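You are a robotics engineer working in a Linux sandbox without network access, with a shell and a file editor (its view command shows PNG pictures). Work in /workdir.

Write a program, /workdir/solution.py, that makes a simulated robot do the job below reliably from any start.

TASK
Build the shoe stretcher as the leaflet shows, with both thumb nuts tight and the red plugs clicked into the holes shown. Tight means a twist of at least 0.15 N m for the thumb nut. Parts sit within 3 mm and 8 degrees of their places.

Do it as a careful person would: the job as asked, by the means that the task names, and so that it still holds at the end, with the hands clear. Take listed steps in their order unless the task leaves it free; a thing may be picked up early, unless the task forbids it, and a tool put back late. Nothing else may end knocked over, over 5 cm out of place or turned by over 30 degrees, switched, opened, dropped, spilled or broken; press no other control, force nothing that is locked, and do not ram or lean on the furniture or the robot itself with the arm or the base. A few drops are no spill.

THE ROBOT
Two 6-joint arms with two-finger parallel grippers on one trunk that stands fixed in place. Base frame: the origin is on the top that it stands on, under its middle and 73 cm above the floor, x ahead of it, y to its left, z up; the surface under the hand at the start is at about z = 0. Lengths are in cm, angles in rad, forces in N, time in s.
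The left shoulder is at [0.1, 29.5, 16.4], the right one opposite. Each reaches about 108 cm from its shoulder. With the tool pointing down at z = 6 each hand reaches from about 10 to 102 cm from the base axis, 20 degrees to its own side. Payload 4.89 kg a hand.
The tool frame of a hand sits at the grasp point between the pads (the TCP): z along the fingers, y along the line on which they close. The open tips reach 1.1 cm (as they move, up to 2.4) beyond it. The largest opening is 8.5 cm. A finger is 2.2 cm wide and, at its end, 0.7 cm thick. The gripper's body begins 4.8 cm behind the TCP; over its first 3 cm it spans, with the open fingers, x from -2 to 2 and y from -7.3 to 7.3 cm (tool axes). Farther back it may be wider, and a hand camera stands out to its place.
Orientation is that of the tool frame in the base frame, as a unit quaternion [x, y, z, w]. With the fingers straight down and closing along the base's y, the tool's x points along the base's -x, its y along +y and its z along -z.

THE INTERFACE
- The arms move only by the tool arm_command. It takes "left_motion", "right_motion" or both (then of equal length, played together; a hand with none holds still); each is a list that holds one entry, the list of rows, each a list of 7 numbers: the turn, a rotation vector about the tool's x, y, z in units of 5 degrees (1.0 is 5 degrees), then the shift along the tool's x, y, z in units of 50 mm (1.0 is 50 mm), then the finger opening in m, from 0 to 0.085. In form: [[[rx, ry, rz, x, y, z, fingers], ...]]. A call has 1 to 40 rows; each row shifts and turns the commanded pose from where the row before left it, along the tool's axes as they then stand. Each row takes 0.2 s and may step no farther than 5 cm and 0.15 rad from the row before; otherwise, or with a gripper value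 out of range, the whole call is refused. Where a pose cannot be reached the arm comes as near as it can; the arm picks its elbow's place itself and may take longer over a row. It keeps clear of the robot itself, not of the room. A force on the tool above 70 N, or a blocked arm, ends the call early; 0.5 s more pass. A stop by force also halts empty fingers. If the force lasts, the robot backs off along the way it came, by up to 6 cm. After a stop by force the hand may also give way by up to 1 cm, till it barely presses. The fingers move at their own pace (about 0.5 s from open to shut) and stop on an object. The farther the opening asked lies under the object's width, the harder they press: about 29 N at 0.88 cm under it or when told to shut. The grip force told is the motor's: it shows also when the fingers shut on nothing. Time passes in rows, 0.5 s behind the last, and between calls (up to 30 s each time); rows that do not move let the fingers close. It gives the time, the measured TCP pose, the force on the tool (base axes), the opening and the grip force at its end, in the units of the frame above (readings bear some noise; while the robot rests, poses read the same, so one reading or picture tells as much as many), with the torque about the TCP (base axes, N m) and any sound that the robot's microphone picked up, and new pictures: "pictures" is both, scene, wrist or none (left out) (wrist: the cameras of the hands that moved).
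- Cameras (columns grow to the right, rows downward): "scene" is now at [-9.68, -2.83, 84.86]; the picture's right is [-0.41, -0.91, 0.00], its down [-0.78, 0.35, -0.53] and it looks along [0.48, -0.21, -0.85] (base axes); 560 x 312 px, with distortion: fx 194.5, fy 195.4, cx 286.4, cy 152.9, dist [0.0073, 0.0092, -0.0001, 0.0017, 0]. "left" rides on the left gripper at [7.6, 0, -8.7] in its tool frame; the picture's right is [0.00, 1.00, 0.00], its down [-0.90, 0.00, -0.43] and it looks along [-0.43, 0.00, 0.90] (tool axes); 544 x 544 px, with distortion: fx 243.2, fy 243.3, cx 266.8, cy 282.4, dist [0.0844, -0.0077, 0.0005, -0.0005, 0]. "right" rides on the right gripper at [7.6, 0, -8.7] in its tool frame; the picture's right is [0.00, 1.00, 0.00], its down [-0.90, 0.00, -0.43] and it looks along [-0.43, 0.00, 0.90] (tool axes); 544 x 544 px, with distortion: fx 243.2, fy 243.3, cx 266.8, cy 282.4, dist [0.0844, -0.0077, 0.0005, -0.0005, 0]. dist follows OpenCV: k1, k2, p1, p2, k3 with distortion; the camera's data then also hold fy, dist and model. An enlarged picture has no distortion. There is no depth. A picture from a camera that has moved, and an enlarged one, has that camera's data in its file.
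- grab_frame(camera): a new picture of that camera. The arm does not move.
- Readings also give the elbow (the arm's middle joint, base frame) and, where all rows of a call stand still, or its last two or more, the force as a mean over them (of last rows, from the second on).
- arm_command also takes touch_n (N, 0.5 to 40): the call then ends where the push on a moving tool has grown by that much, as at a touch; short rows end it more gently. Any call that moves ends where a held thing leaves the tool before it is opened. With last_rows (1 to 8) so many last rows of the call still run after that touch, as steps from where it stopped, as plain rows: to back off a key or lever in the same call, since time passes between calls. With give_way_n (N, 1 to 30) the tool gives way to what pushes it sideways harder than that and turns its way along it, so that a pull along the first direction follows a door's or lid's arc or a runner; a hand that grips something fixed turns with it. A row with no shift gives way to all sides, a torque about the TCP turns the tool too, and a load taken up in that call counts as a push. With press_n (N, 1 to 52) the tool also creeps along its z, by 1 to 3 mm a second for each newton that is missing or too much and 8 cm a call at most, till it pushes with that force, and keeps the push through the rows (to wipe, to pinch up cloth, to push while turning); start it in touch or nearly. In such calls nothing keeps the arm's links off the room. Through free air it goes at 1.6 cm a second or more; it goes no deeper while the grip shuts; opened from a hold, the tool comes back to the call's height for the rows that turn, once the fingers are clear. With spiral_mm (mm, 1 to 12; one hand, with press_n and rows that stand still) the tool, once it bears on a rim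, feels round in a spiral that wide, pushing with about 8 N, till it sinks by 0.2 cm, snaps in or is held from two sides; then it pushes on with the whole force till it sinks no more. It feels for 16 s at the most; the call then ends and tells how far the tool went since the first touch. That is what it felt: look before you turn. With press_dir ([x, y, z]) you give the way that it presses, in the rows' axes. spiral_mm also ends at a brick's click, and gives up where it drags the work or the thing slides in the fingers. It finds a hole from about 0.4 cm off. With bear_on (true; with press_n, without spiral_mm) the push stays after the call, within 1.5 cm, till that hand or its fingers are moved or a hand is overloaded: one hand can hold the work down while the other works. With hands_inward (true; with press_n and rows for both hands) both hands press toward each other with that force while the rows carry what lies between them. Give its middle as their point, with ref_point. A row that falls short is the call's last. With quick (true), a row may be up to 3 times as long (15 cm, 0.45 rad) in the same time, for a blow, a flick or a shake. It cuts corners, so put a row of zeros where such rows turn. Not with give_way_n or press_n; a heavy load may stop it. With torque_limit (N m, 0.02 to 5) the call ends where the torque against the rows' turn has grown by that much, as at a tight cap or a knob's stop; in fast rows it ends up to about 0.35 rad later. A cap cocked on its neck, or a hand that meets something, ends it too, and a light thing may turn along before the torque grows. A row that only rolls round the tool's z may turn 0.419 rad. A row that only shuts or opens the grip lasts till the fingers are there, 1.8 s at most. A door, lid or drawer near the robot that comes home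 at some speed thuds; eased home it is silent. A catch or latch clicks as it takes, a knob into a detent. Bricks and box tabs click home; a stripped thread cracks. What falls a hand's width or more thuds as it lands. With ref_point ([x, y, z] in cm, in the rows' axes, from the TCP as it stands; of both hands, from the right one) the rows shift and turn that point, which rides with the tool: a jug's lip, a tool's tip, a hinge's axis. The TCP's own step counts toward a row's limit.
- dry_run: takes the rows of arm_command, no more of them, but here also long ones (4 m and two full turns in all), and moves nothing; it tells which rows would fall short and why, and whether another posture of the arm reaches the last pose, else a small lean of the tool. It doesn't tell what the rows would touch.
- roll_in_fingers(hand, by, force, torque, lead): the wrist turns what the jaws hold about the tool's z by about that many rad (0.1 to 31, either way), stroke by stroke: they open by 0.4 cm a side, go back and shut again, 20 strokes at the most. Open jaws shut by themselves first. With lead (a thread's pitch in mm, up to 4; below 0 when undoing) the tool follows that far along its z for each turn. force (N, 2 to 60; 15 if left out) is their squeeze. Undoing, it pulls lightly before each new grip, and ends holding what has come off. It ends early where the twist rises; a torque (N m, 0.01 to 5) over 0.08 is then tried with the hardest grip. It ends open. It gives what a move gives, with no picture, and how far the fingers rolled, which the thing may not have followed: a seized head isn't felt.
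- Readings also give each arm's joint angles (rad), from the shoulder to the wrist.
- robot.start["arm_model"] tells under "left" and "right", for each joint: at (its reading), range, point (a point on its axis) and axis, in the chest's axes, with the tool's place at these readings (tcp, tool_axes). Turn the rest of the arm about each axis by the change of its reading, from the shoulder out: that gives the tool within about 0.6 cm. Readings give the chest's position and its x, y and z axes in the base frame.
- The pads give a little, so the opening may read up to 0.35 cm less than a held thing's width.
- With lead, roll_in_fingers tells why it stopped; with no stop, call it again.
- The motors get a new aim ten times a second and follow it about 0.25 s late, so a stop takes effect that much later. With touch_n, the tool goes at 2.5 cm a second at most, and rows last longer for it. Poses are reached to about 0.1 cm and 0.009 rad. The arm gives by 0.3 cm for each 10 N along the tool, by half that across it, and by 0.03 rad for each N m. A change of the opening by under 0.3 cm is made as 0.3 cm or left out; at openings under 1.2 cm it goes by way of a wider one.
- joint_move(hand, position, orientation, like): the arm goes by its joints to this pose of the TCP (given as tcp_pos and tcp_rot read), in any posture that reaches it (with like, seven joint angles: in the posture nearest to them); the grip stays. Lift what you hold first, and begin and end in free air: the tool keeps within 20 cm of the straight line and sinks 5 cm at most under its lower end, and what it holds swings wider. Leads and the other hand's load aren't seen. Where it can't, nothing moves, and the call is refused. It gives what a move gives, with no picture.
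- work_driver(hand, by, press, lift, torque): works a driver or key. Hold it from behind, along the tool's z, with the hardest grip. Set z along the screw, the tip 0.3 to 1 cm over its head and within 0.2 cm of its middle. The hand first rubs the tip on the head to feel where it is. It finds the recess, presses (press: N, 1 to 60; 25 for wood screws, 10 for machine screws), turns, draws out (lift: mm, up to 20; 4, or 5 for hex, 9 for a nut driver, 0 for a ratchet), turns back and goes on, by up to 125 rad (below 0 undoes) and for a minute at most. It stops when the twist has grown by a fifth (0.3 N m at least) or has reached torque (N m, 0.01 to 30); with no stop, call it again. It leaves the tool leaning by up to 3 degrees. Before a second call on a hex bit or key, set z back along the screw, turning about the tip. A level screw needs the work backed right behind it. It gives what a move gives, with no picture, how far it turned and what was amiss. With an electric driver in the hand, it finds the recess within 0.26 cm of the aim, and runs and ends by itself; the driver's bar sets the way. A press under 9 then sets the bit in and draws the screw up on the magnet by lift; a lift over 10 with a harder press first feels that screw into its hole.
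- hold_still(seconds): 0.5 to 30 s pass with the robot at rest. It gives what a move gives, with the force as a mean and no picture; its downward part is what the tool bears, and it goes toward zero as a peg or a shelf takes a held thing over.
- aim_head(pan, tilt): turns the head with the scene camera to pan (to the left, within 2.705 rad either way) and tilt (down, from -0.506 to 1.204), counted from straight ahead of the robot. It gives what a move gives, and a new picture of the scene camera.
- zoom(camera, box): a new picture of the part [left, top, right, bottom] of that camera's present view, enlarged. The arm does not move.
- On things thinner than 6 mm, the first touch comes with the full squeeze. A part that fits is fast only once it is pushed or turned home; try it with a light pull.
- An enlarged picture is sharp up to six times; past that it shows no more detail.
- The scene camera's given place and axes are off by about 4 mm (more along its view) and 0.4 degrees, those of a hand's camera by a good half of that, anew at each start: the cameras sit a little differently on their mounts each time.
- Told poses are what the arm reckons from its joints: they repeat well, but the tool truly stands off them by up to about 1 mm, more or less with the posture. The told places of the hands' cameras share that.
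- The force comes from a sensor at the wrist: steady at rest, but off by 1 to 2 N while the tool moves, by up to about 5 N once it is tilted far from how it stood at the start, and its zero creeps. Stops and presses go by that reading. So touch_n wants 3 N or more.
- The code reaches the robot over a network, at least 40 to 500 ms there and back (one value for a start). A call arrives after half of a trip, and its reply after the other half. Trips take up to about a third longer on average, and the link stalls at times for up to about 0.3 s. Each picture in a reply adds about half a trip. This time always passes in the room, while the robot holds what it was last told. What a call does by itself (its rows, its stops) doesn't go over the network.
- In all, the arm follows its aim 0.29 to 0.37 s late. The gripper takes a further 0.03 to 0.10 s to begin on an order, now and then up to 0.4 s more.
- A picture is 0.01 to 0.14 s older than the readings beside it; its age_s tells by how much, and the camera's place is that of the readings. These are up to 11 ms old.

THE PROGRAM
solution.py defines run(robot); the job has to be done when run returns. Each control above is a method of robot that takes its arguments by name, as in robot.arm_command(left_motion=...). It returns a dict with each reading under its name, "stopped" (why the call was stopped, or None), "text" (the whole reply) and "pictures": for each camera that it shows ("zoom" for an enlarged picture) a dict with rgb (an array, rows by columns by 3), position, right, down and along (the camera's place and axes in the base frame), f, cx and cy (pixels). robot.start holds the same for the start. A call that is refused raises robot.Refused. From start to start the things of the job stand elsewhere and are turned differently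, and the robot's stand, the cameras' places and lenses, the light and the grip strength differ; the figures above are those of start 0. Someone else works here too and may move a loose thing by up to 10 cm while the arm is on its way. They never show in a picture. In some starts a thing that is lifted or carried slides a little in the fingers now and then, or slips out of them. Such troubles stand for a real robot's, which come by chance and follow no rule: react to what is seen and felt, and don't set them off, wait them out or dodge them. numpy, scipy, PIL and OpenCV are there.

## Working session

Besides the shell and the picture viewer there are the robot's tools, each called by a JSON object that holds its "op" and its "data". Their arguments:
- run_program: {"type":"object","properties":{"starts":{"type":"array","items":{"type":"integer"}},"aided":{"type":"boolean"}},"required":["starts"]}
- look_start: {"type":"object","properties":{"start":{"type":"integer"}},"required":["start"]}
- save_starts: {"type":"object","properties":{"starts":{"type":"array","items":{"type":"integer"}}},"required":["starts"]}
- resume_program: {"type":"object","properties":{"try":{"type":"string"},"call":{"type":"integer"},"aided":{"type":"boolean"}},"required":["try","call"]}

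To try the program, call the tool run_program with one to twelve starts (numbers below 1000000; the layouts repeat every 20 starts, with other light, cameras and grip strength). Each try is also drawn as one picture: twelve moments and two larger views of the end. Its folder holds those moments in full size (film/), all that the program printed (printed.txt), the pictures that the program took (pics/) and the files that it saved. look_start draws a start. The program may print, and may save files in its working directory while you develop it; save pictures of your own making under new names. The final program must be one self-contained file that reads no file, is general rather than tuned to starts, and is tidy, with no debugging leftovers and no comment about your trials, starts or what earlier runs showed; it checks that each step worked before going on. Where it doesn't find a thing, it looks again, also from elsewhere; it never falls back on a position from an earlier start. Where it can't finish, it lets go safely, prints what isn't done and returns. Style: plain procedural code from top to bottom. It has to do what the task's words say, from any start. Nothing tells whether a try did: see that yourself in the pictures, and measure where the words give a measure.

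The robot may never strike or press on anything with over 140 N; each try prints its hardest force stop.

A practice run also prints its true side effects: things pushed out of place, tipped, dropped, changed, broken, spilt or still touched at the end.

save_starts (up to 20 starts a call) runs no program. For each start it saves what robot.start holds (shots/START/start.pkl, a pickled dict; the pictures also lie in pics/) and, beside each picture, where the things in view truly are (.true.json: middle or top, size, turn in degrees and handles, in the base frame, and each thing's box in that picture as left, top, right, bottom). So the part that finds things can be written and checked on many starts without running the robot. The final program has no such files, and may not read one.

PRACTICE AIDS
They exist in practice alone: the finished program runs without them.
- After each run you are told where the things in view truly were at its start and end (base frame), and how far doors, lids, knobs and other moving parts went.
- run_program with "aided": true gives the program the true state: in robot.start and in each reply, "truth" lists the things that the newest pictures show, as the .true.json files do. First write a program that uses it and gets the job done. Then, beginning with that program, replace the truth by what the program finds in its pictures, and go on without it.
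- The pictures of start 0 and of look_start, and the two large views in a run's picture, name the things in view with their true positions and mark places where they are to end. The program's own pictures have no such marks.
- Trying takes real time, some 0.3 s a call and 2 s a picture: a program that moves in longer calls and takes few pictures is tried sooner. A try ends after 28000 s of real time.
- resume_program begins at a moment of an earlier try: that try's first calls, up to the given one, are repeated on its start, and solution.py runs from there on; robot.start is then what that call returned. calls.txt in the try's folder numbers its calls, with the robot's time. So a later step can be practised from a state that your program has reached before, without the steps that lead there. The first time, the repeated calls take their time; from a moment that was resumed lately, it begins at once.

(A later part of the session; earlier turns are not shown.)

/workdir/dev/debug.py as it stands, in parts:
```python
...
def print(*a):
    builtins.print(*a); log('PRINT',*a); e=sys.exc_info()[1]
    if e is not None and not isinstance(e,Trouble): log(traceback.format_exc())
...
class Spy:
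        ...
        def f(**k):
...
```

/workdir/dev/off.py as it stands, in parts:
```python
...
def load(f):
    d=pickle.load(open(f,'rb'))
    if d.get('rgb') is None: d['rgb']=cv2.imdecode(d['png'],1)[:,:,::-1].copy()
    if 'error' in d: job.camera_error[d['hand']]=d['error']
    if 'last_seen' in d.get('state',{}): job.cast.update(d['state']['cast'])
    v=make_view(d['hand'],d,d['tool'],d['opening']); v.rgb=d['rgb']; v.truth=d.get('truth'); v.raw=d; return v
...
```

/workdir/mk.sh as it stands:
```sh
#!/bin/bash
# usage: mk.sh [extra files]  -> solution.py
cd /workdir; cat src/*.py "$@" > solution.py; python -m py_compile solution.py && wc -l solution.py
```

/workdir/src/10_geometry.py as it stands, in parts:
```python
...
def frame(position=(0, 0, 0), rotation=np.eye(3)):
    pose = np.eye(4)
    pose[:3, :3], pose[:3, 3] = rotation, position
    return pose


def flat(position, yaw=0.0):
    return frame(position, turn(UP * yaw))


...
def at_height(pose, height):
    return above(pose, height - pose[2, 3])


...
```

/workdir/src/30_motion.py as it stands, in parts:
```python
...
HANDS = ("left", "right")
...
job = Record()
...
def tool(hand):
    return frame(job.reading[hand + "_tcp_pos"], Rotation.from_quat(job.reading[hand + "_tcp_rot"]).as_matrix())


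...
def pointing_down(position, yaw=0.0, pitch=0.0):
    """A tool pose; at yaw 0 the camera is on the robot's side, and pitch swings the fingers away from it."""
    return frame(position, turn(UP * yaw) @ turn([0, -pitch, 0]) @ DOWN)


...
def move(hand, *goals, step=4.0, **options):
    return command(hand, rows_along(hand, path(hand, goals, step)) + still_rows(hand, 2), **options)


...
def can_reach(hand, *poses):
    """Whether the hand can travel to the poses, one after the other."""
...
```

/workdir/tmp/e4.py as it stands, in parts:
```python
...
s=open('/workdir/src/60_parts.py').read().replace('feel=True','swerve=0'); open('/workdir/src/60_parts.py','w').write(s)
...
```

```bash
cd /workdir && ls -d runs/*start14* runs/*start34* 2>/dev/null; for d in runs/*start14; do echo $d; grep -n 'right half' $d/log.txt | grep -v 'search\|jdg\|fit0\|best' | cut -c1-200 | head -8; done; sed -n 2985,3066p runs/018_start414/log.txt | grep -v ' dry ' | cut -c1-220 | tail -42
```

```text
runs/008_start14
runs/008_start14
   #2898 t1354 L 19  [22.2  12.14 12.36] y75.8 F[-0.02, -0.02, 0.47] T[0.01, 0.02, 0.01] w5.68 g0.1 
   #2899 t1357 L 11 {'touch_n': 8} [22.18 12.13  7.84] y75.8 F[0.24, -0.04, 0.87] T[-0.04, 0.07, 0.03] w5.68 g0.1 
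  jdg105 v[117, 118] right half q 0.76 [20.73  7.86  1.11] yaw 75.8 lean [-0.3  0.3] | moved [-0.01  0.    0.11] [0.2 0.3 0. ]
  jdg106 v[118] right half q 0.79 [20.75  7.89  1.07] yaw 75.8 lean [-0.2  0.1] | moved [ 0.03 -0.01 -0.04] [-0.2 -0.1  0. ]
   #2901 t1359 L 3  [22.18 12.18  7.94] y75.8 F[0.32, 0.01, 0.92] T[-0.02, 0.04, 0.02] w5.68 g0.1 
   #2902 t1362 L 10 {'touch_n': 6} [22.2  12.19  4.4 ] y75.8 F[0.1, 0.0, 0.89] T[-0.04, 0.02, 0.02] w5.68 g0.0 
   #2903 t1363 L 1  [22.19 12.19  4.41] y75.8 F[-0.3, 0.14, 1.4] T[0.0, 0.0, 0.01] w3.89 g41.3 
   #2904 t1365 L 6  [22.16 12.2   5.85] y75.8 F[0.22, 0.19, -0.44] T[-0.03, -0.02, -0.04] w3.89 g41.9 
   #2905 t1367 L 7  [22.18 12.14 12.29] y75.7 F[0.05, 0.34, -0.44] T[-0.01, 0.03, -0.01] w3.89 g41.9 
  fit107 v[119] right half q 0.80 [20.71  7.86  8.92] yaw 75.9 lean [0.2 0.3] | moved [0.03 0.01 0.04] [0.  0.2 0.1]
   <- take [ 21.77 -15.02   1.38] yaw -90.7 lean [-0.  0.]
== put_on left spindle [1935s]
== sight_seat left spindle [1935s]
   #2910 t1374 L 26  [ 27.32 -20.88  12.37] y-90.7 F[-0.64, 0.33, -1.16] T[-0.14, -0.11, 0.03] w3.8 g42.0 
  fit108 v[120] spindle q 0.76 [ 23.97 -15.02   1.01] yaw -90.2 lean [-0.2  0.1] | moved [-0.01  0.02  0.01] [-0.1 -0.2 -0.1]
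  fit109 v[120] spindle q 0.81 [ 23.97 -15.02   1.02] yaw -90.2 lean [-0.2  0.1] | moved [ 0.01 -0.    0.02] [-0.1 -0.2 -0. ]
   <- sight_seat [ 21.87 -15.     1.38] yaw -90.7 lean [ 0. -0.]
   #2912 t1377 L 7  [ 21.44 -19.45  11.8 ] y-90.7 F[-0.43, 0.17, -1.39] T[-0.03, -0.12, 0.03] w3.8 g41.3 
  fit110 v[121] right half q 0.84 [ 21.85 -15.37   7.79] yaw -91.0 lean [ 0.5 -1.3] | moved [ 0.42  0.01 -0.64] [ 1.2  0.6 -0.4]
   #2914 t1378 L 3  [ 21.59 -19.1   11.51] y-90.4 F[-0.8, 0.4, -1.31] T[-0.05, -0.18, 0.06] w3.8 g41.6 
  fit111 v[122] right half q 0.85 [ 21.96 -15.06   7.42] yaw -91.1 lean [ 0.1 -0.3] | moved [ 0.01  0.03 -0.04] [ 0.1  0.  -0.1]
   #2916 t1381 L 7  [ 21.47 -19.12  11.5 ] y-90.4 F[-0.63, 0.35, -1.08] T[-0.04, -0.14, 0.02] w3.8 g41.4 
   #2917 t1383 L 7  [ 21.49 -19.06  11.46] y-90.2 F[-0.81, 0.44, -1.62] T[-0.12, -0.19, 0.06] w3.8 g41.4 
   #2918 t1385 L 7  [ 21.61 -19.04  11.49] y-90.2 F[-0.45, 0.89, -1.34] T[-0.19, -0.06, 0.02] w3.8 g41.8 
   #2919 t1387 L 7  [ 21.51 -19.06  11.48] y-90.2 F[-0.71, 0.42, -1.45] T[-0.04, -0.15, 0.03] w3.8 g41.6 
   #2920 t1391 L 40 {'touch_n': 4} [ 21.47 -19.06   9.7 ] y-90.2 F[-0.4, 0.5, -1.4] T[-0.07, -0.11, 0.04] w3.8 g42.2 stopped in row 14 (left hand): TOUCH
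   #2921 t1397 L 32 {'touch_n': 4} [ 21.39 -19.02   6.09] y-90.2 F[0.0, 0.5, -1.4] T[-0.05, -0.1, 0.02] w3.8 g42.0 stopped in row 28 (left hand): TOUCH
   #2922 t1398 L 8 {'touch_n': 4} [ 21.4  -19.03   6.05] y-90.3 F[-0.3, 0.3, -1.2] T[-0.12, -0.17, 0.0] w3.8 g41.8 stopped in row 3 (left hand): TOUCH
   #2923 t1400 L 1  [ 21.43 -19.03   6.07] y-90.3 F[0.21, 0.53, 0.01] T[-0.13, -0.15, 0.03] w4.22 g0.8 
   #2924 t1402 L 7  [ 21.38 -19.01  12.37] y-90.3 F[-0.48, 0.81, -0.52] T[-0.12, -0.06, 0.01] w4.19 g0.1 
== press_on left [1995s]
   #2925 t1404 L 6  [ 21.56 -20.02  12.2 ] y-90.1 F[-0.2, 0.2, -0.4] T[-0.03, -0.04, 0.01] w0.0 g32.0 
      > left hand out of reach, approached as far as the arm can: row 3 (row 3: the arm would meet the other arm; short by 0.6 cm and 0.087 rad)
   #2926 t1404 L 3  [ 21.56 -20.04  12.24] y-90.1 F[-0.4, 0.6, -0.2] T[-0.08, -0.06, 0.01] w0.0 g31.4 
      > left hand out of reach, approached as far as the arm can: row 1 (row 1: the arm would meet the other arm; short by 0.6 cm and 0.087 rad)
   #2927 t1406 L 3  [ 21.56 -20.04  12.23] y-90.1 F[-0.4, 0.7, -0.5] T[-0.11, -0.06, 0.01] w0.0 g31.0 
      > left hand out of reach, approached as far as the arm can: row 1 (row 1: the arm would meet the other arm; short by 0.6 cm and 0.087 rad)
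   #2928 t1406 L 3  [ 21.56 -20.04  12.23] y-90.1 F[-0.4, 0.5, -0.3] T[-0.08, -0.07, 0.01] w0.0 g31.7 
      > left hand out of reach, approached as far as the arm can: row 1 (row 1: the arm would meet the other arm; short by 0.6 cm and 0.087 rad)
PRINT fit_half: the left arm falls short
== clear_hands [1999s]
   #2929 t1408 L 1  [ 21.57 -20.04  12.34] y-90.1 F[-0.37, 0.6, -0.48] T[-0.08, -0.08, 0.01] w0.99 g0.2 
```

View /workdir/runs/018_start414/film.png

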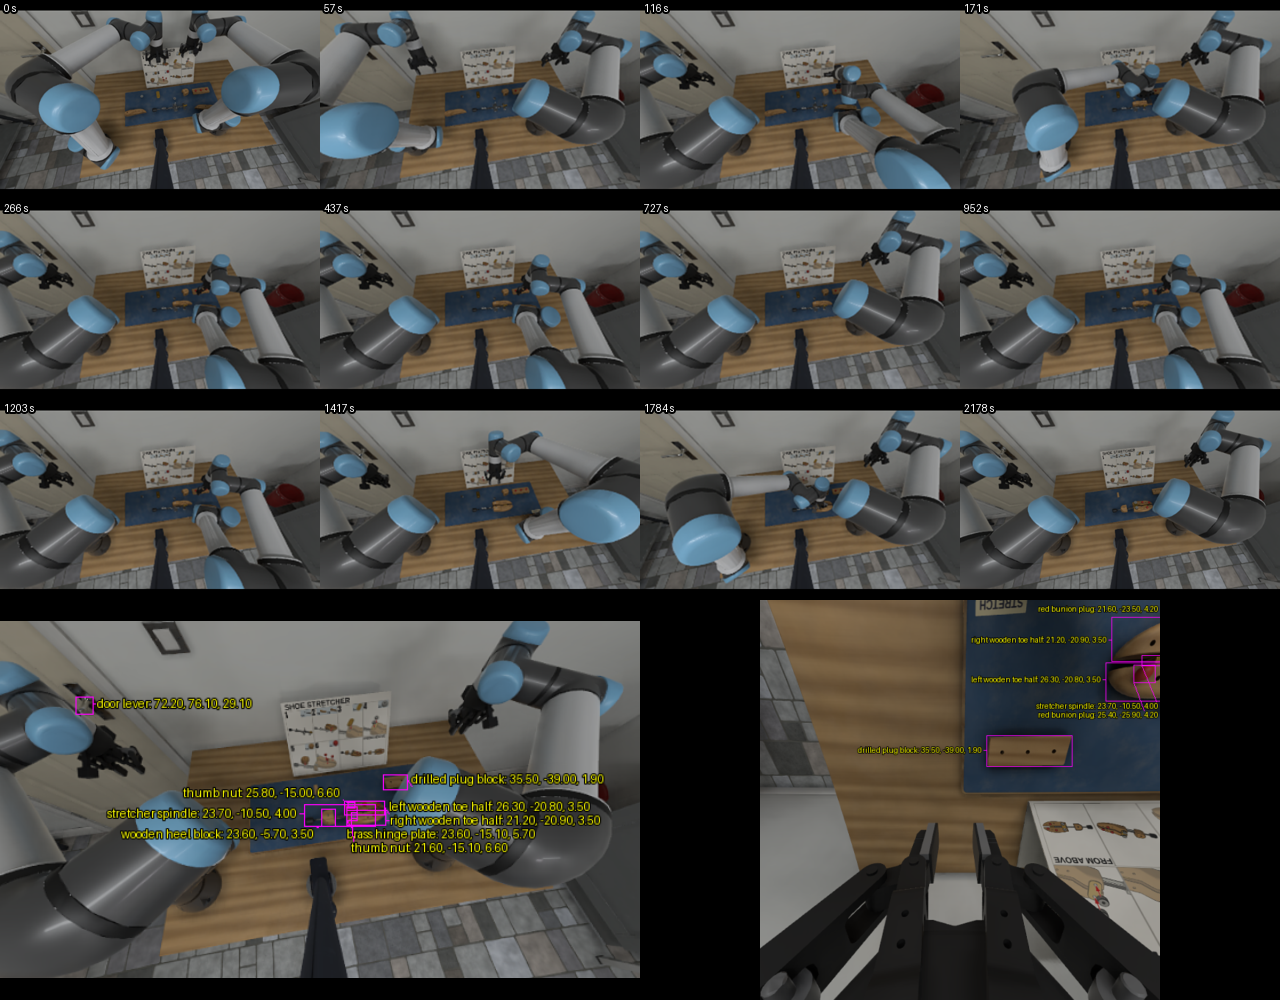

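```bash
cd /workdir && sed -n 2717,3004p runs/018_start414/log.txt | grep -v ' dry \|fitting_holds' | cut -c1-260 | tail -32; python - <<'E'
import cv2,glob,numpy as np,pickle
fs=sorted(glob.glob('/workdir/shots/*/start.pkl'),key=lambda s:int(s.split('/')[-2]))
print(len(fs),[f.split('/')[-2] for f in fs])
ims=[cv2.resize(pickle.load(open(f,'rb'))['pictures']['scene']['rgb'][:,:,::-1],(392,218),interpolation=cv2.INTER_AREA) for f in fs[:20]]
cv2.imwrite('/workdir/tmp/a.png',np.vstack([np.hstack(ims[i:i+4]) for i in range(0,20,4)]))
d=pickle.load(open(fs[0],'rb')); print(d['arm_model']['right'])
E
```

```text
   #2654 t1215 L 27  [ 34.35 -38.13  14.09] y-1.3 F[-0.2, 0.17, 0.11] T[-0.11, -0.03, 0.01] w6.01 g0.0 
   #2655 t1216 L 3  [ 34.15 -38.19  14.48] y-1.8 F[-0.1, 0.35, -0.41] T[-0.08, -0.01, 0.0] w6.01 g0.1 
  jdg096 v[107] right half q 0.75 [ 18.45 -43.18   0.95] yaw 73.1 lean [ 0.3 -1. ] | moved [ 0.02 -0.17 -0.05] [-0.9 -0.5  0.2]
== lay_out right half False [1755s]
   #2663 t1224 L 27  [37.72 51.99 28.11] y-0.0 F[0.14, 0.84, 0.09] T[-0.02, 0.03, -0.01] w6.01 g0.0 
   choose_hold all_holds right right half at [ 18.42 -43.19   1.  ] yaw 73.1 lean [-0.  0.] 30 goals (10s) -> None
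   choose_hold all_holds left right half at [ 18.42 -43.19   1.  ] yaw 73.1 lean [-0.  0.] 30 goals (13s) -> None
   choose_hold odd_holds right right half at [ 18.42 -43.19   1.  ] yaw 73.1 lean [-0.  0.] 30 goals (10s) -> tool [ 20.37 -37.69   4.69] yaw -105.0 lean [-44.3  11.9] FLIP w 4.0 open 5.8 goal tool [22.28 13.06  4.69] yaw -105.0 lean [-44.3  11.9] FLIP
== take right right half [1798s]
== inspect right right half [1798s]
   #2812 t1256 R 11  [ 29.89 -47.8   14.35] y-46.9 F[0.03, -0.68, 1.12] T[0.1, -0.01, 0.0] w8.51 g0.0 
  jdg097 v[108] right half q 0.69 [ 18.32 -43.12   1.  ] yaw 73.0 lean [-0.1 -0.6] | moved [ 0.03  0.11 -0.  ] [-0.6 -0.1 -0. ]
   choose_hold odd_holds right right half at [ 18.29 -43.12   1.  ] yaw 73.0 lean [-0. -0.] 10 goals (11s) -> tool [ 20.25 -37.62   4.69] yaw -105.0 lean [-44.3  11.9] FLIP w 4.0 open 5.8 goal tool [22.28 13.06  4.69] yaw -105.0 lean [-44.3  11.8] FLIP
   #2855 t1269 R 21  [ 20.38 -37.65  12.28] y74.6 F[-1.51, -0.53, 0.82] T[0.12, -0.17, 0.03] w5.81 g0.0 
   #2856 t1272 R 11 {'touch_n': 8} [ 20.18 -37.64   8.18] y75.4 F[-1.19, -0.43, 1.46] T[0.21, -0.21, 0.08] w5.81 g0.0 
  jdg098 v[108, 109] right half q 0.72 [ 18.34 -43.17   1.19] yaw 73.1 lean [-0.5 -0.1] | moved [-0.04 -0.06  0.19] [-0.2  0.5  0.1]
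  jdg099 v[109] right half q 0.74 [ 18.33 -43.2    1.11] yaw 73.0 lean [-0.4 -0. ] | moved [-0.03  0.   -0.09] [ 0.1 -0.1 -0.1]
   #2858 t1274 R 3  [ 20.36 -37.64   8.18] y74.7 F[-1.66, -0.11, 1.26] T[0.12, -0.23, 0.1] w5.81 g0.1 
   #2859 t1276 R 9 {'touch_n': 6} [ 20.34 -37.64   4.62] y74.7 F[-1.46, -0.2, 1.66] T[0.18, -0.21, 0.06] w5.81 g0.1 
   #2860 t1277 R 1  [ 20.34 -37.62   4.64] y74.7 F[-1.72, 0.09, 2.54] T[0.17, -0.21, 0.04] w3.93 g42.4 
   #2861 t1279 R 6  [ 20.3  -37.65   6.07] y74.7 F[-1.08, -0.45, -0.51] T[0.12, -0.15, 0.01] w3.93 g41.9 
   #2862 t1282 R 7  [ 20.35 -37.66  12.38] y74.7 F[-1.56, -0.57, -0.28] T[0.13, -0.16, 0.01] w3.93 g41.6 
  fit100 v[110] right half q 0.76 [ 18.29 -43.17   8.83] yaw 73.2 lean [-0.2  0.2] | moved [-0.01  0.12  0.07] [0.2 0.2 0.1]
   <- take [20.33  7.56  1.  ] yaw 73.1 lean [-0.  0.]
== set_down right [1831s]
   #2864 t1288 R 25  [22.35 13.03 12.4 ] y74.6 F[-1.38, -0.6, -0.31] T[0.15, -0.17, 0.0] w3.89 g41.3 
   #2865 t1296 R 40 {'touch_n': 4} [22.42 13.21  6.5 ] y74.7 F[-1.5, -0.5, 0.1] T[0.18, -0.2, 0.06] w3.89 g42.0 
   #2866 t1300 R 17 {'touch_n': 4} [22.5  13.34  4.69] y74.6 F[-1.0, -1.0, 2.2] T[0.37, -0.18, 0.03] w3.83 g41.9 stopped in row 15 (right hand): TOUCH
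   #2867 t1301 R 5 {'touch_n': 4} [22.5  13.35  4.69] y74.6 F[-0.9, -0.4, 2.4] T[0.14, -0.13, 0.0] w3.83 g41.7 stopped in row 3 (right hand): TOUCH
   #2868 t1302 R 1  [22.49 13.26  4.68] y74.6 F[-1.03, -0.08, 1.31] T[0.07, -0.16, 0.04] w5.02 g0.1 
   #2869 t1305 R 8  [22.49 13.29 12.34] y74.6 F[-1.55, -0.54, 0.78] T[0.07, -0.18, 0.04] w5.02 g0.1 
== find right half [1863s]
20 ['0', '1', '2', '3', '4', '5', '6', '7', '8', '9', '10', '11', '12', '13', '14', '15', '16', '17', '18', '19']
{'at': [-0.43284, -0.23161, 0.0, 1.84254, 1.61059, 1.56975, -0.43197], 'range': [[-2.96706, 2.96706], [-1.65806, 1.95477], [0.0, 0.0], [0.03491, 2.86234], [-1.15192, 4.76475], [-2.96706, 2.96706], [-3.05433, 3.05433]], 'point': [[6.0, -42.0, 0.0], [11.79, -29.47, 0.0], [11.79, -29.47, 0.0], [-2.56, -37.27, 41.37], [32.99, -53.7, 39.8], [38.32, -42.17, 39.8], [47.4, -46.35, 29.8]], 'axis': [[0.0, 0.0, 1.0], [0.4194, 0.9078, 0.0], [0.0, 0.0, 0.0], [0.4194, 0.9078, 0.0], [-0.4194, -0.9078, 0.0], [-0.9078, 0.4194, 0.0003], [0.0002, 0.001, -1.0]], 'slides': [False, False, False, False, False, False, False], 'tcp': [47.4, -46.34, 15.59], 'tool_axes': [[-1.0, 0.0008, -0.0002], [0.0008, 1.0, 0.001], [0.0002, 0.001, -1.0]]}
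```

View /workdir/tmp/a.png

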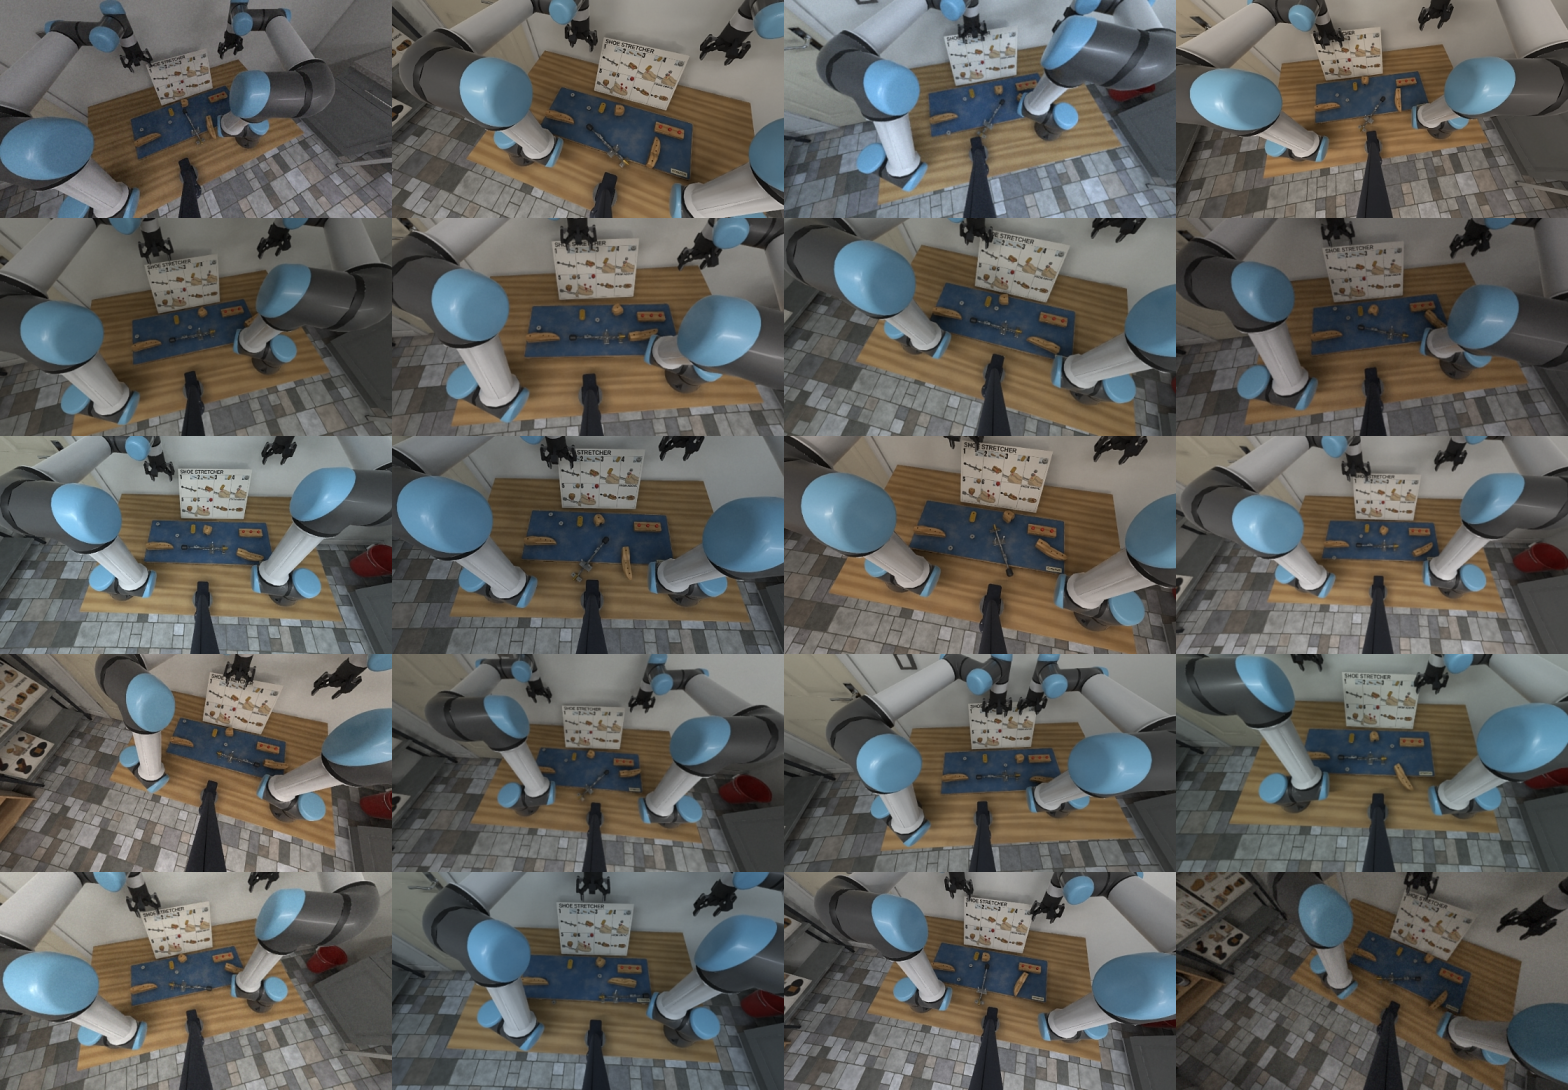

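```bash
cd /workdir && cat > dev/x_reach.py <<'E'

def run(robot):
    job.robot, job.reading, job.clicked = robot, robot.start, False
    job.opening, job.load = dict.fromkeys(HANDS, 5.7), dict.fromkeys(HANDS)
    job.arm_base={'left':np.array([6,42.]),'right':np.array([6,-42.])}
    job.poses={}; job.board=flat([30,-13,0]); job.board_size=np.array([14,37.]); job.leaflet=frame([46,-15,0])
    out=open('map.txt','w')
    def P(*a): print(*a,file=out,flush=True)
    def grid_(hand,xs,ys,pitches,n):
        for x in xs:
            row=[]
            for y in ys:
                s=''
                for k in range(n):
                    c='.'
                    for ch,ps_ in pitches:
                        if any(can_reach(hand,pointing_down([x,y,2.5],k*2*np.pi/n,p)@frame([0,0,-2])) for p in ps_): c=ch; break
                    s+=c
                row.append(s)
            P(f'x{x:3d}',' '.join(row))
    ys=[-20,-28,-35,-42,-49]
    for name,pk in [('A',[38,-52,28]),('B',[45,-28,60]),('C',[40,-14,64])]:
        move('left',pointing_down([38,52,28])); move('right',at_height(tool('right'),pk[2]),pointing_down(pk))
        P('left hand; right parked',name,tool('right')[:3,3].round(0),job.reading['right_joint angles'],job.reading['right_elbow'],'ys',ys)
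        grid_('left',[12,17,22,28,38],ys,[('v',[0])],8)
    move('right',pointing_down([42,-40,60]),pointing_down([38,-52,28])); move('left',at_height(tool('left'),60),pointing_down([45,28,60]))
    P('right hand; left parked high',tool('left')[:3,3].round(0),job.reading['left_joint angles'],job.reading['left_elbow'])
    grid_('right',[12,17,22,28],[-12,-20,-28,-35,-42,-49],[('v',[0]),('4',[0.4,-0.4]),('8',[0.8,-0.8])],8)
    P('right hand; left parked high; left side')
    grid_('right',[12,17,22,28,38],[20,28,35,42],[('v',[0])],8)
    move('left',pointing_down([38,52,28])); move('right',at_height(tool('right'),60),pointing_down([45,-28,60]))
    P('left hand; own side')
    grid_('left',[12,17,22,28],[12,20,28,35,42],[('v',[0]),('4',[0.4,-0.4]),('8',[0.8,-0.8])],8)
E
./mk.sh dev/x_reach.py; head -3 runs/018_start414/calls.txt
```

```text
1833 solution.py
1 3.5 s arm_command
2 5.9 s arm_command
3 8.1 s arm_command
```

{"op": "resume_program", "data": {"try": "018_start414", "call": 2, "aided": true}}

```text
start 414: the program ran to its end; ended at 308 s after 1612 calls; force stops 0; side effects: none; picture: runs/019_start414/film.png
truly, at the start (base frame, cm): stretcher spindle middle [24.0, -10.5, 4.0], turned -90.0 degrees; left wooden toe half middle [24.8, 15.9, 3.1], turned -86.0 degrees; right wooden toe half middle [20.4, -37.8, 3.1], turned 73.0 degrees; brass hinge plate middle [37.5, -3.0, 1.9], turned -90.0 degrees; wooden heel block middle [35.8, -26.0, 3.1], turned 103.0 degrees; thumb nut middle [31.6, -15.9, 1.7], turned -44.0 degrees; thumb nut middle [37.7, 10.5, 1.7], turned 52.0 degrees; red bunion plug middle [35.5, -34.4, 3.0], turned -90.0 degrees; red bunion plug middle [35.5, -39.0, 3.0], turned -90.0 degrees; red bunion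 plug middle [35.5, -43.6, 3.0], turned -90.0 degrees; stretcher leaflet middle [55.8, -15.0, 13.3], turned -90.0 degrees; drilled plug block middle [35.5, -39.0, 1.9], turned -90.0 degrees; blue work board middle [29.5, -13.0, 0.9], turned -90.0 degrees
truly, at the end (base frame, cm): stretcher spindle middle [24.0, -10.5, 4.0], turned -90.0 degrees; left wooden toe half middle [24.8, 15.9, 3.1], turned -86.0 degrees; right wooden toe half middle [20.4, -37.8, 3.1], turned 73.0 degrees; brass hinge plate middle [37.5, -3.0, 1.9], turned -90.0 degrees; wooden heel block middle [35.8, -26.0, 3.1], turned 103.0 degrees; thumb nut middle [31.6, -15.9, 1.7], turned -44.0 degrees; thumb nut middle [37.7, 10.5, 1.7], turned 52.0 degrees; red bunion plug middle [35.5, -34.4, 3.0], turned -90.0 degrees; red bunion plug middle [35.5, -39.0, 3.0], turned -90.0 degrees; red bunion plug middle [35.5, -43.6, 3.0], turned -90.0 degrees; door lever middle [72.2, 76.1, 29.1], turned to -0.0 degrees (shut 0.0, open 40.0)
truly, parts that move: door lever turns from 0 (shut) to 40 (open) degrees: -0 at the start, -0 to -0 on the way, -0 at the end
```

```bash
cd /workdir && cat runs/019_start414/map.txt
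```

```text
left hand; right parked A [ 38. -52.  28.] [-0.717, -0.449, 0.0, 2.082, 1.635, 1.569, -0.717] [-7.41, -29.41, 54.7] ys [-20, -28, -35, -42, -49]
x 12 ........ ........ ........ ........ ........
x 17 ........ ........ ........ ........ ........
x 22 ........ ........ ........ ........ ........
x 28 v.v.vvvv ........ ........ .v.vv... ........
x 38 vvv.vvvv vvv.vvvv vvv.vvvv ........ ........
left hand; right parked B [ 45. -28.  60.] [0.016, -0.019, 0.0, 0.888, 0.871, 1.573, 0.016] [5.2, -41.3, 58.9] ys [-20, -28, -35, -42, -49]
x 12 ........ ........ ........ ........ ........
x 17 ..v.vvv. ........ ........ ........ ........
x 22 vvvvvvvv .vvvvvvv ..vvvvvv .vvvvvvv ........
x 28 vvv.vvvv vvvvvvvv vvvvvvvv vvvvvvvv ........
x 38 vvv.vvvv vvv.vvvv vvv.vvvv vvvvvvvv ........
left hand; right parked C [ 40. -14.  64.] [0.38, 0.155, 0.0, 0.552, 0.703, 1.569, 0.379] [11.89, -38.9, 58.41] ys [-20, -28, -35, -42, -49]
x 12 ..v.vvv. ........ ........ ........ ........
x 17 vvvvvvvv ..vvvvvv ........ ........ ........
x 22 vvvvvvvv vvvvvvvv .vvvvvvv .vvvvvvv ........
x 28 vvv.vvvv vvvvvvvv vvvvvvvv vvvvvvvv ........
x 38 vvv.vvvv vvv.vvvv vvv.vvvv vvvvvvvv ........
right hand; left parked high [45. 28. 60.] [0.016, -0.016, 0.0, 0.883, 0.867, 1.571, 0.016] [5.29, 41.31, 58.9]
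x 12 vvvvv.vv 44444.44 .848.84. ........ ........ ........
x 17 vvvvv.vv vvvvvvvv 8448.448 88..88.. 8...8... 8..88..8
x 22 vvvvv.vv vvvvvvvv 4444.444 448.448. 44..44.8 48.44884
x 28 vvvvv.vv vvvvvvvv vvvv.vvv 44444444 444.4444 444.4444
right hand; left parked high; left side
x 12 ........ ........ ........ ........
x 17 ...vv... ........ ........ ........
x 22 vvvvvvvv .vvvvvvv .vvvvvv. .vvvvvvv
x 28 vvvvv.vv vvvvvvvv vvvvvvvv vvvvvvvv
x 38 vvvvv.vv vvvvv.vv vvvvv.vv vvvvvvvv
left hand; own side
x 12 vvv.vvvv 444.4444 ..48.848 ........ ........
x 17 vvv.vvvv vvvvvvvv 8844.844 8..88..8 8...8...
x 22 vvv.vvvv vvvvvvvv 4444.444 4.844.84 48.44..4
x 28 vvv.vvvv vvvvvvvv vvvv.vvv vvvvvvvv 44444.44
```

```bash
cd /workdir && wc -l src/*.py && cat src/10_geometry.py src/30_motion.py
```

```text
  198 src/10_geometry.py
  101 src/20_models.py
  215 src/30_motion.py
  183 src/40_fitting.py
  124 src/50_search.py
  368 src/60_parts.py
  402 src/70_handling.py
  209 src/80_task.py
 1800 total
"""Builds the shoe stretcher as its leaflet shows.

The parts are found by fitting models of their shapes to the pictures of the hand cameras. Each one is gripped, measured
in the fingers, lowered onto its seat by touch and checked there. Lengths are in cm, poses are 4 x 4 matrices.
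"""
from contextlib import suppress
from functools import cache
from itertools import chain, islice, product
from types import SimpleNamespace as Record

import cv2
import numpy as np
from numpy.linalg import inv, norm
from scipy.optimize import least_squares
from scipy.spatial import ConvexHull
from scipy.spatial.transform import Rotation

# ---------------------------------------------------------------- poses

UP = np.array([0.0, 0.0, 1.0])
DOWN = np.diag([-1.0, 1.0, -1.0])


def turn(vector):
    return Rotation.from_rotvec(vector).as_matrix()


def turn_vector(matrix):
    return Rotation.from_matrix(matrix).as_rotvec()


def frame(position=(0, 0, 0), rotation=np.eye(3)):
    pose = np.eye(4)
    pose[:3, :3], pose[:3, 3] = rotation, position
    return pose


def flat(position, yaw=0.0):
    return frame(position, turn(UP * yaw))


def nudge(vector):
    """The pose that a six-vector (shift, rotation vector) stands for."""
    return frame(vector[:3], turn(vector[3:]))


def six(pose):
    return np.r_[pose[:3, 3], turn_vector(pose[:3, :3])]


def shifted(pose, shift):
    return frame(pose[:3, 3] + shift, pose[:3, :3])


def above(pose, height):
    return shifted(pose, UP * height)


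def at_height(pose, height):
    return above(pose, height - pose[2, 3])


def apply(pose, points):
    return np.asarray(points, float) @ pose[:3, :3].T + pose[:3, 3]


def unit(vectors):
    return vectors / np.maximum(norm(vectors, axis=-1, keepdims=True), 1e-9)


def wrap(angle):
    return (angle + np.pi) % (2 * np.pi) - np.pi


def yaw_of(pose):
    return np.arctan2(pose[1, 0], pose[0, 0])


def swing(a, b):
    """The smallest rotation vector that turns direction a into direction b."""
    axis = np.cross(a, b)
    return unit(axis) * np.arctan2(norm(axis), np.dot(a, b))


def gap(a, b):
    """Distance and angle between two poses."""
    return norm(a[:3, 3] - b[:3, 3]), norm(turn_vector(a[:3, :3].T @ b[:3, :3]))


# ---------------------------------------------------------------- shapes

BLUE, WOOD, BRASS, GREY, RED, ANY = range(6)


def box(xs, ys, zs):
    return np.array([(x, y, z) for x in xs for y in ys for z in zs], float)


def around(points, margin):
    """The points, each shifted by margin along all axes."""
    points = np.reshape(points, (-1, 1, 3))
    return (points + np.vstack([np.eye(3), -np.eye(3)]) * margin).reshape(-1, 3)


def lathe(profile, centre=(0, 0, 0), along_x=False, sides=20):
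    """Points of a round body; profile lists (height, radius)."""
    angles = np.arange(sides) * 2 * np.pi / sides
    points = np.array([(r * np.cos(a), r * np.sin(a), h) for h, r in profile for a in angles])
    return (points[:, [2, 0, 1]] if along_x else points) + centre


def cut(points, normal, level):
    """Points of that part of a convex body which lies beyond a plane."""
    points = points[ConvexHull(points).vertices]
    height = points @ normal - level
    kept, lost = height >= 0, height < 0
    share = height[kept, None] / (height[kept, None] - height[lost])
    crossings = points[kept, None] + (points[lost] - points[kept, None]) * share[..., None]
    return np.vstack([points[kept], crossings.reshape(-1, 3)])


def depth_in(planes, points):
    return -(points @ planes[:, :3].T + planes[:, 3]).max(axis=-1)


def hull_edges(hull, spacing):
    """Samples of a hull's edges: point, tangent, both face normals and length."""
    samples = []
    for i, corners in enumerate(hull.simplices):
        for k, j in enumerate(hull.neighbors[i]):
            n1, n2 = hull.equations[i, :3], hull.equations[j, :3]
            if j > i and n1 @ n2 < 0.99995:
                a, b = hull.points[np.delete(corners, k)]
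                length = norm(b - a)
                count = max(1, round(length / spacing))
                samples += [(*(a + (b - a) * (s + 0.5) / count), *((b - a) / length), *n1, *n2,
                             length / count) for s in range(count)]
    return np.array(samples)


def hull_skin(hull, count):
    """Evenly spread points on a hull, with their normals."""
    corners = hull.points[hull.simplices]
    area = norm(np.cross(corners[:, 1] - corners[:, 0], corners[:, 2] - corners[:, 0]), axis=1)
    chosen = np.searchsorted(np.cumsum(area), (np.arange(count) + 0.5) / count * area.sum())
    mix = np.random.default_rng(0).dirichlet([1, 1, 1], count)
    return np.einsum("nk,nkd->nd", mix, corners[chosen]), hull.equations[chosen, :3]


def planes_of(points):
    return np.unique(ConvexHull(points).equations.round(5), axis=0)


def shape(solids, holes=(), spacing=0.25):
    """A model made of convex solids (points, shade, weight of its edges) and holes (centre, radius, 1 if on top)."""
    hulls = [ConvexHull(points) for points, _, _ in solids]
    planes = [planes_of(points) for points, _, _ in solids]
    edges, skin = [], []
    for index, (hull, (_, shade, weight)) in enumerate(zip(hulls, solids)):
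        rim = hull_edges(hull, spacing)
        spots, normals = hull_skin(hull, int(hull.area * 3) + 8)
        for neighbour in planes[:index] + planes[index + 1:]:
            point, n1, n2 = rim[:, 0:3], rim[:, 6:9], rim[:, 9:12]
            rim = rim[np.maximum(depth_in(neighbour, point + 0.06 * n1 - 0.02 * n2),
                                 depth_in(neighbour, point + 0.06 * n2 - 0.02 * n1)) < 0]
            free = depth_in(neighbour, spots + 0.03 * normals) < 0
            spots, normals = spots[free], normals[free]
        rim[:, 12] *= weight / spacing
        edges.append(rim)
        skin.append(np.column_stack([spots, normals, np.full(len(spots), shade)]))
    skin = np.vstack(skin)
    for centre, radius, side in holes:
        edges.append([(*(centre + radius * np.array([np.cos(a), np.sin(a), 0])), -np.sin(a), np.cos(a), 0,
                       *UP * side, *UP * side, 2) for a in np.arange(16) * np.pi / 8])
        skin = skin[norm(skin[:, :3] - centre, axis=1) > radius + 0.1]
    edges, corners = np.vstack(edges), np.vstack([hull.points[hull.vertices] for hull in hulls])
    n1, n2, middle = edges[:, 6:9], edges[:, 9:12], (corners.min(0) + corners.max(0)) / 2
    return Record(solids=list(solids), holes=list(holes), planes=planes, corners=corners, middle=middle,
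                  radius=norm(corners - middle, axis=1).max(), point=edges[:, 0:3], tangent=edges[:, 3:6],
                  n1=n1, n2=n2, weight=edges[:, 12], sharp=((n1 * n2).sum(1) < 0.8) | (n1 == n2).all(1),
                  skin=skin[:, :3], skin_normal=skin[:, 3:6], shade=skin[:, 6].astype(int))


def obstacle(pieces):
    """A model that only takes up room."""
    return Record(solids=[(points, ANY, 0) for points in pieces], planes=[planes_of(points) for points in pieces],
                  corners=np.vstack(pieces))


def hidden(points, eye, model, margin=-0.02):
    """Which points the model, grown by margin, hides from the eye (all in the model's frame)."""
    result = np.zeros(len(points), bool)
    for planes in model.planes:
        start = points @ planes[:, :3].T + planes[:, 3] - margin
        rate = planes[:, :3] @ eye + planes[:, 3] - margin - start
        cross = -start / np.where(np.abs(rate) < 1e-9, 1e-9, rate)
        result |= (np.where(rate < 0, cross, 0).max(1).clip(0) < np.where(rate >= 0, cross, 1).min(1).clip(max=1))
    return result


# ---------------------------------------------------------------- moving

HANDS = ("left", "right")
SIDE = {"left": 1, "right": -1}
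TRAVEL_HEIGHT = 12.3
job = Record()


class Trouble(Exception):
    """A step did not go as planned."""


class Unreachable(Trouble):
    """The hand that was asked cannot get there."""


def other(hand):
    return HANDS[hand == "left"]


def tool(hand):
    return frame(job.reading[hand + "_tcp_pos"], Rotation.from_quat(job.reading[hand + "_tcp_rot"]).as_matrix())


def width(hand):
    return job.reading[hand + "_grip_width"]


def pointing_down(position, yaw=0.0, pitch=0.0):
    """A tool pose; at yaw 0 the camera is on the robot's side, and pitch swings the fingers away from it."""
    return frame(position, turn(UP * yaw) @ turn([0, -pitch, 0]) @ DOWN)


def easy_yaw(hand, position):
    """The tool yaw at which the wrist stands in the middle of its range."""
    offset = np.asarray(position)[:2] - job.arm_base[hand]
    return np.arctan2(offset[1], offset[0]) + SIDE[hand] * np.arcsin(min(1, 13.4 / norm(offset)))


def lean_and_yaw(hand, pose):
    """A tool pose's lean from the vertical, and its yaw counted from the easy one."""
    lean = swing(UP, -pose[:3, 2])
    return lean, wrap(yaw_of(turn(-lean) @ pose[:3, :3] @ DOWN) - easy_yaw(hand, pose[:3, 3]))


def path(hand, goals, step, twist=0.135):
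    """Tool poses in even steps through the goals, turning the way that the wrist allows."""
    poses = [tool(hand)]
    for goal in goals:
        start = poses[-1]
        (lean, yaw), (end_lean, end_yaw) = lean_and_yaw(hand, start), lean_and_yaw(hand, goal)
        yaw += easy_yaw(hand, start[:3, 3])
        end_yaw += easy_yaw(hand, goal[:3, 3])
        if gap(start, goal)[0] < 15 and gap(start, goal)[1] < 0.2:
            end_yaw = yaw + wrap(end_yaw - yaw)
        count = int(max(gap(start, goal)[0] / step, np.hypot(norm(end_lean - lean), end_yaw - yaw) / twist)) + 1
        poses += [frame(start[:3, 3] + (goal[:3, 3] - start[:3, 3]) * share,
                        turn(lean + (end_lean - lean) * share) @ turn(UP * (yaw + (end_yaw - yaw) * share)) @ DOWN)
                  for share in np.arange(1, count + 1) / count]
    return poses


def rows_along(hand, poses):
    steps = [six(inv(a) @ b) for a, b in zip(poses, poses[1:])]
    return [[*map(float, step[3:] / np.radians(5)), *map(float, step[:3] / 5), float(job.opening[hand]) / 100]
            for step in steps]


def command(hand, rows, **options):
    """Plays rows on one arm; returns why it was stopped, if it was."""
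    for first in range(0, len(rows), 40):
        job.reading = job.robot.arm_command(**{hand + "_motion": [rows[first:first + 40]]}, **options)
        job.clicked |= "snap" in job.reading["text"]
        if job.reading["stopped"]:
            break
    check_loads()
    return job.reading["stopped"]


def still_rows(hand, count):
    return rows_along(hand, [np.eye(4)] * (count + 1))


def move(hand, *goals, step=4.0, **options):
    return command(hand, rows_along(hand, path(hand, goals, step)) + still_rows(hand, 2), **options)


def settle(hand, goal, step=4.0, within=0.11):
    """Moves to a pose in free air and corrects what the arm is off by."""
    for _ in range(3):
        if move(hand, goal, step=step):
            raise Trouble(f"the {hand} arm was stopped: {job.reading['stopped']}")
        distance, angle = gap(tool(hand), goal)
        if distance < within and angle < within / 11:
            return
    if distance > 0.3 + within or angle > 0.05:
        raise Trouble(f"the {hand} arm falls short")


def creep(hand, shift):
    """Shifts the tool across its axis by less than the arm's smallest step: slightly turned out, straight back."""
    x, y, _ = shift @ tool(hand)[:3, :3]
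    angle = min(np.hypot(x, y) / 0.8, 0.14)
    out, turned = frame(0.8 * unit(np.array([y, -x, 0]))), flat([0, 0, 0], angle)
    aside = turned @ out @ inv(turned)
    command(hand, rows_along(hand, [np.eye(4), turned, turned @ out, aside, aside @ inv(out)]) + still_rows(hand, 3))


def slide(hand, shift, step, **options):
    """Moves the tool along a straight line from where it is."""
    count = int(norm(shift) / step - 1e-6) + 1
    poses = [shifted(tool(hand), shift * k / count) for k in range(count + 1)]
    return command(hand, rows_along(hand, poses) + still_rows(hand, 2), **options)


def set_fingers(hand, opening):
    job.opening[hand] = float(np.clip(opening, 0, 8.5))
    command(hand, still_rows(hand, 1))


def lift(hand):
    if tool(hand)[2, 3] < TRAVEL_HEIGHT - 0.5:
        slide(hand, UP * (TRAVEL_HEIGHT - tool(hand)[2, 3]), 1.5)


def sink(hand, depth):
    """Lowers the tool by up to depth, until something holds it up for good."""
    goal = tool(hand)[2, 3] - depth
    while (start := tool(hand)[2, 3]) > goal + 0.05:
        if not slide(hand, UP * (goal - start), 0.15, touch_n=4) or start - tool(hand)[2, 3] < 0.3:
            return


def passing_height(hand, pose):
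    """The height at which the tool, turned as in that pose, passes over all parts with what it holds."""
    points = gripper_model(0, True).corners
    if load := job.load[hand]:
        points = np.vstack([points, apply(load.pose, model_of(load.name).corners)])
    tops = [apply(place, model_of(name).corners)[:, 2].max() for name, place in job.poses.items()]
    return max(TRAVEL_HEIGHT, max(tops, default=0) + 1.3 - (points @ pose[2, :3]).min())


def route(hand, start, goal):
    """Way points up, across and down."""
    if norm(start[:2, 3] - goal[:2, 3]) < 1.5 and gap(start, goal)[1] < 0.2:
        return [goal]
    height = max(passing_height(hand, start), passing_height(hand, goal))
    return [at_height(start, max(height, start[2, 3])), at_height(goal, max(height, goal[2, 3])), goal]


def travel(hand, goal):
    if move(hand, *route(hand, tool(hand), goal), step=2.5 if job.load[hand] else 4.0):
        raise Trouble(f"the {hand} arm was stopped: {job.reading['stopped']}")
    if gap(tool(hand), goal)[0] > 0.4:
        settle(hand, goal, within=0.4)


def lower(hand, goal):
    """Travels to a pose among the things, feeling its way on the last stretch."""
    travel(hand, at_height(goal, max(TRAVEL_HEIGHT, goal[2, 3])))
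    if move(hand, goal, step=0.5, touch_n=8):
        raise Trouble(f"the {hand} hand met something on its way down")


def rest_pose(hand):
    return pointing_down([38, SIDE[hand] * 52, 28])


def park(hand):
    """Takes a hand out of the way; by its joints where the arm is too cramped for the straight way."""
    goal = rest_pose(hand)
    if gap(tool(hand), goal)[0] < 3:
        return
    with suppress(Trouble):
        return travel(hand, goal)
    job.reading = job.robot.joint_move(hand=hand, position=goal[:3, 3].tolist(),
                                       orientation=Rotation.from_matrix(goal[:3, :3]).as_quat().tolist(),
                                       like=list(job.robot.start[hand + "_joint angles"]))


def arm_outline(hand, pose, opening):
    """Outer points of the gripper, the camera and, with a margin, the wrist."""
    wrist = apply(pose, [0, 0, -24])
    outward = turn(UP * easy_yaw(hand, wrist))[:, 1]
    bend = wrist - 10 * unit(np.cross(pose[:3, 2], outward))
    return np.vstack([apply(pose, gripper_model(opening, True).corners),
                      around([wrist, bend, bend + 13 * SIDE[hand] * outward], 9)])


def floor_gap(points, rim=1.0):
    """How high the points stay over the table and the board, whose blue top is taken with a rim that wide."""
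    on_board = (np.abs(apply(inv(job.board), points)[:, :2]) < job.board_size + rim).all(1)
    return (points[:, 2] - BOARD_TOP * on_board).min()


def keeps_clear(hand, pose, opening=2.0):
    """Whether the hand at that pose stays off the leaflet and the table."""
    points = arm_outline(hand, pose, opening)
    return floor_gap(points) > -0.5 and depth_in(LEAFLET.planes[0], apply(inv(job.leaflet), points)).max() < -1.5


def can_reach(hand, *poses):
    """Whether the hand can travel to the poses, one after the other."""
    goals, start = [], tool(hand)
    for pose in poses:
        goals += route(hand, start, pose)
        start = pose
    if any(abs(lean_and_yaw(hand, pose)[1]) > 2.9 for pose in poses):
        return False
    if not all(keeps_clear(hand, pose) for pose in path(hand, goals, 8, 0.4)[1:]):
        return False
    rows = rows_along(hand, path(hand, goals, 60, 1.0))
    return "fall short" not in job.robot.dry_run(**{hand + "_motion": [rows]})["text"]
```

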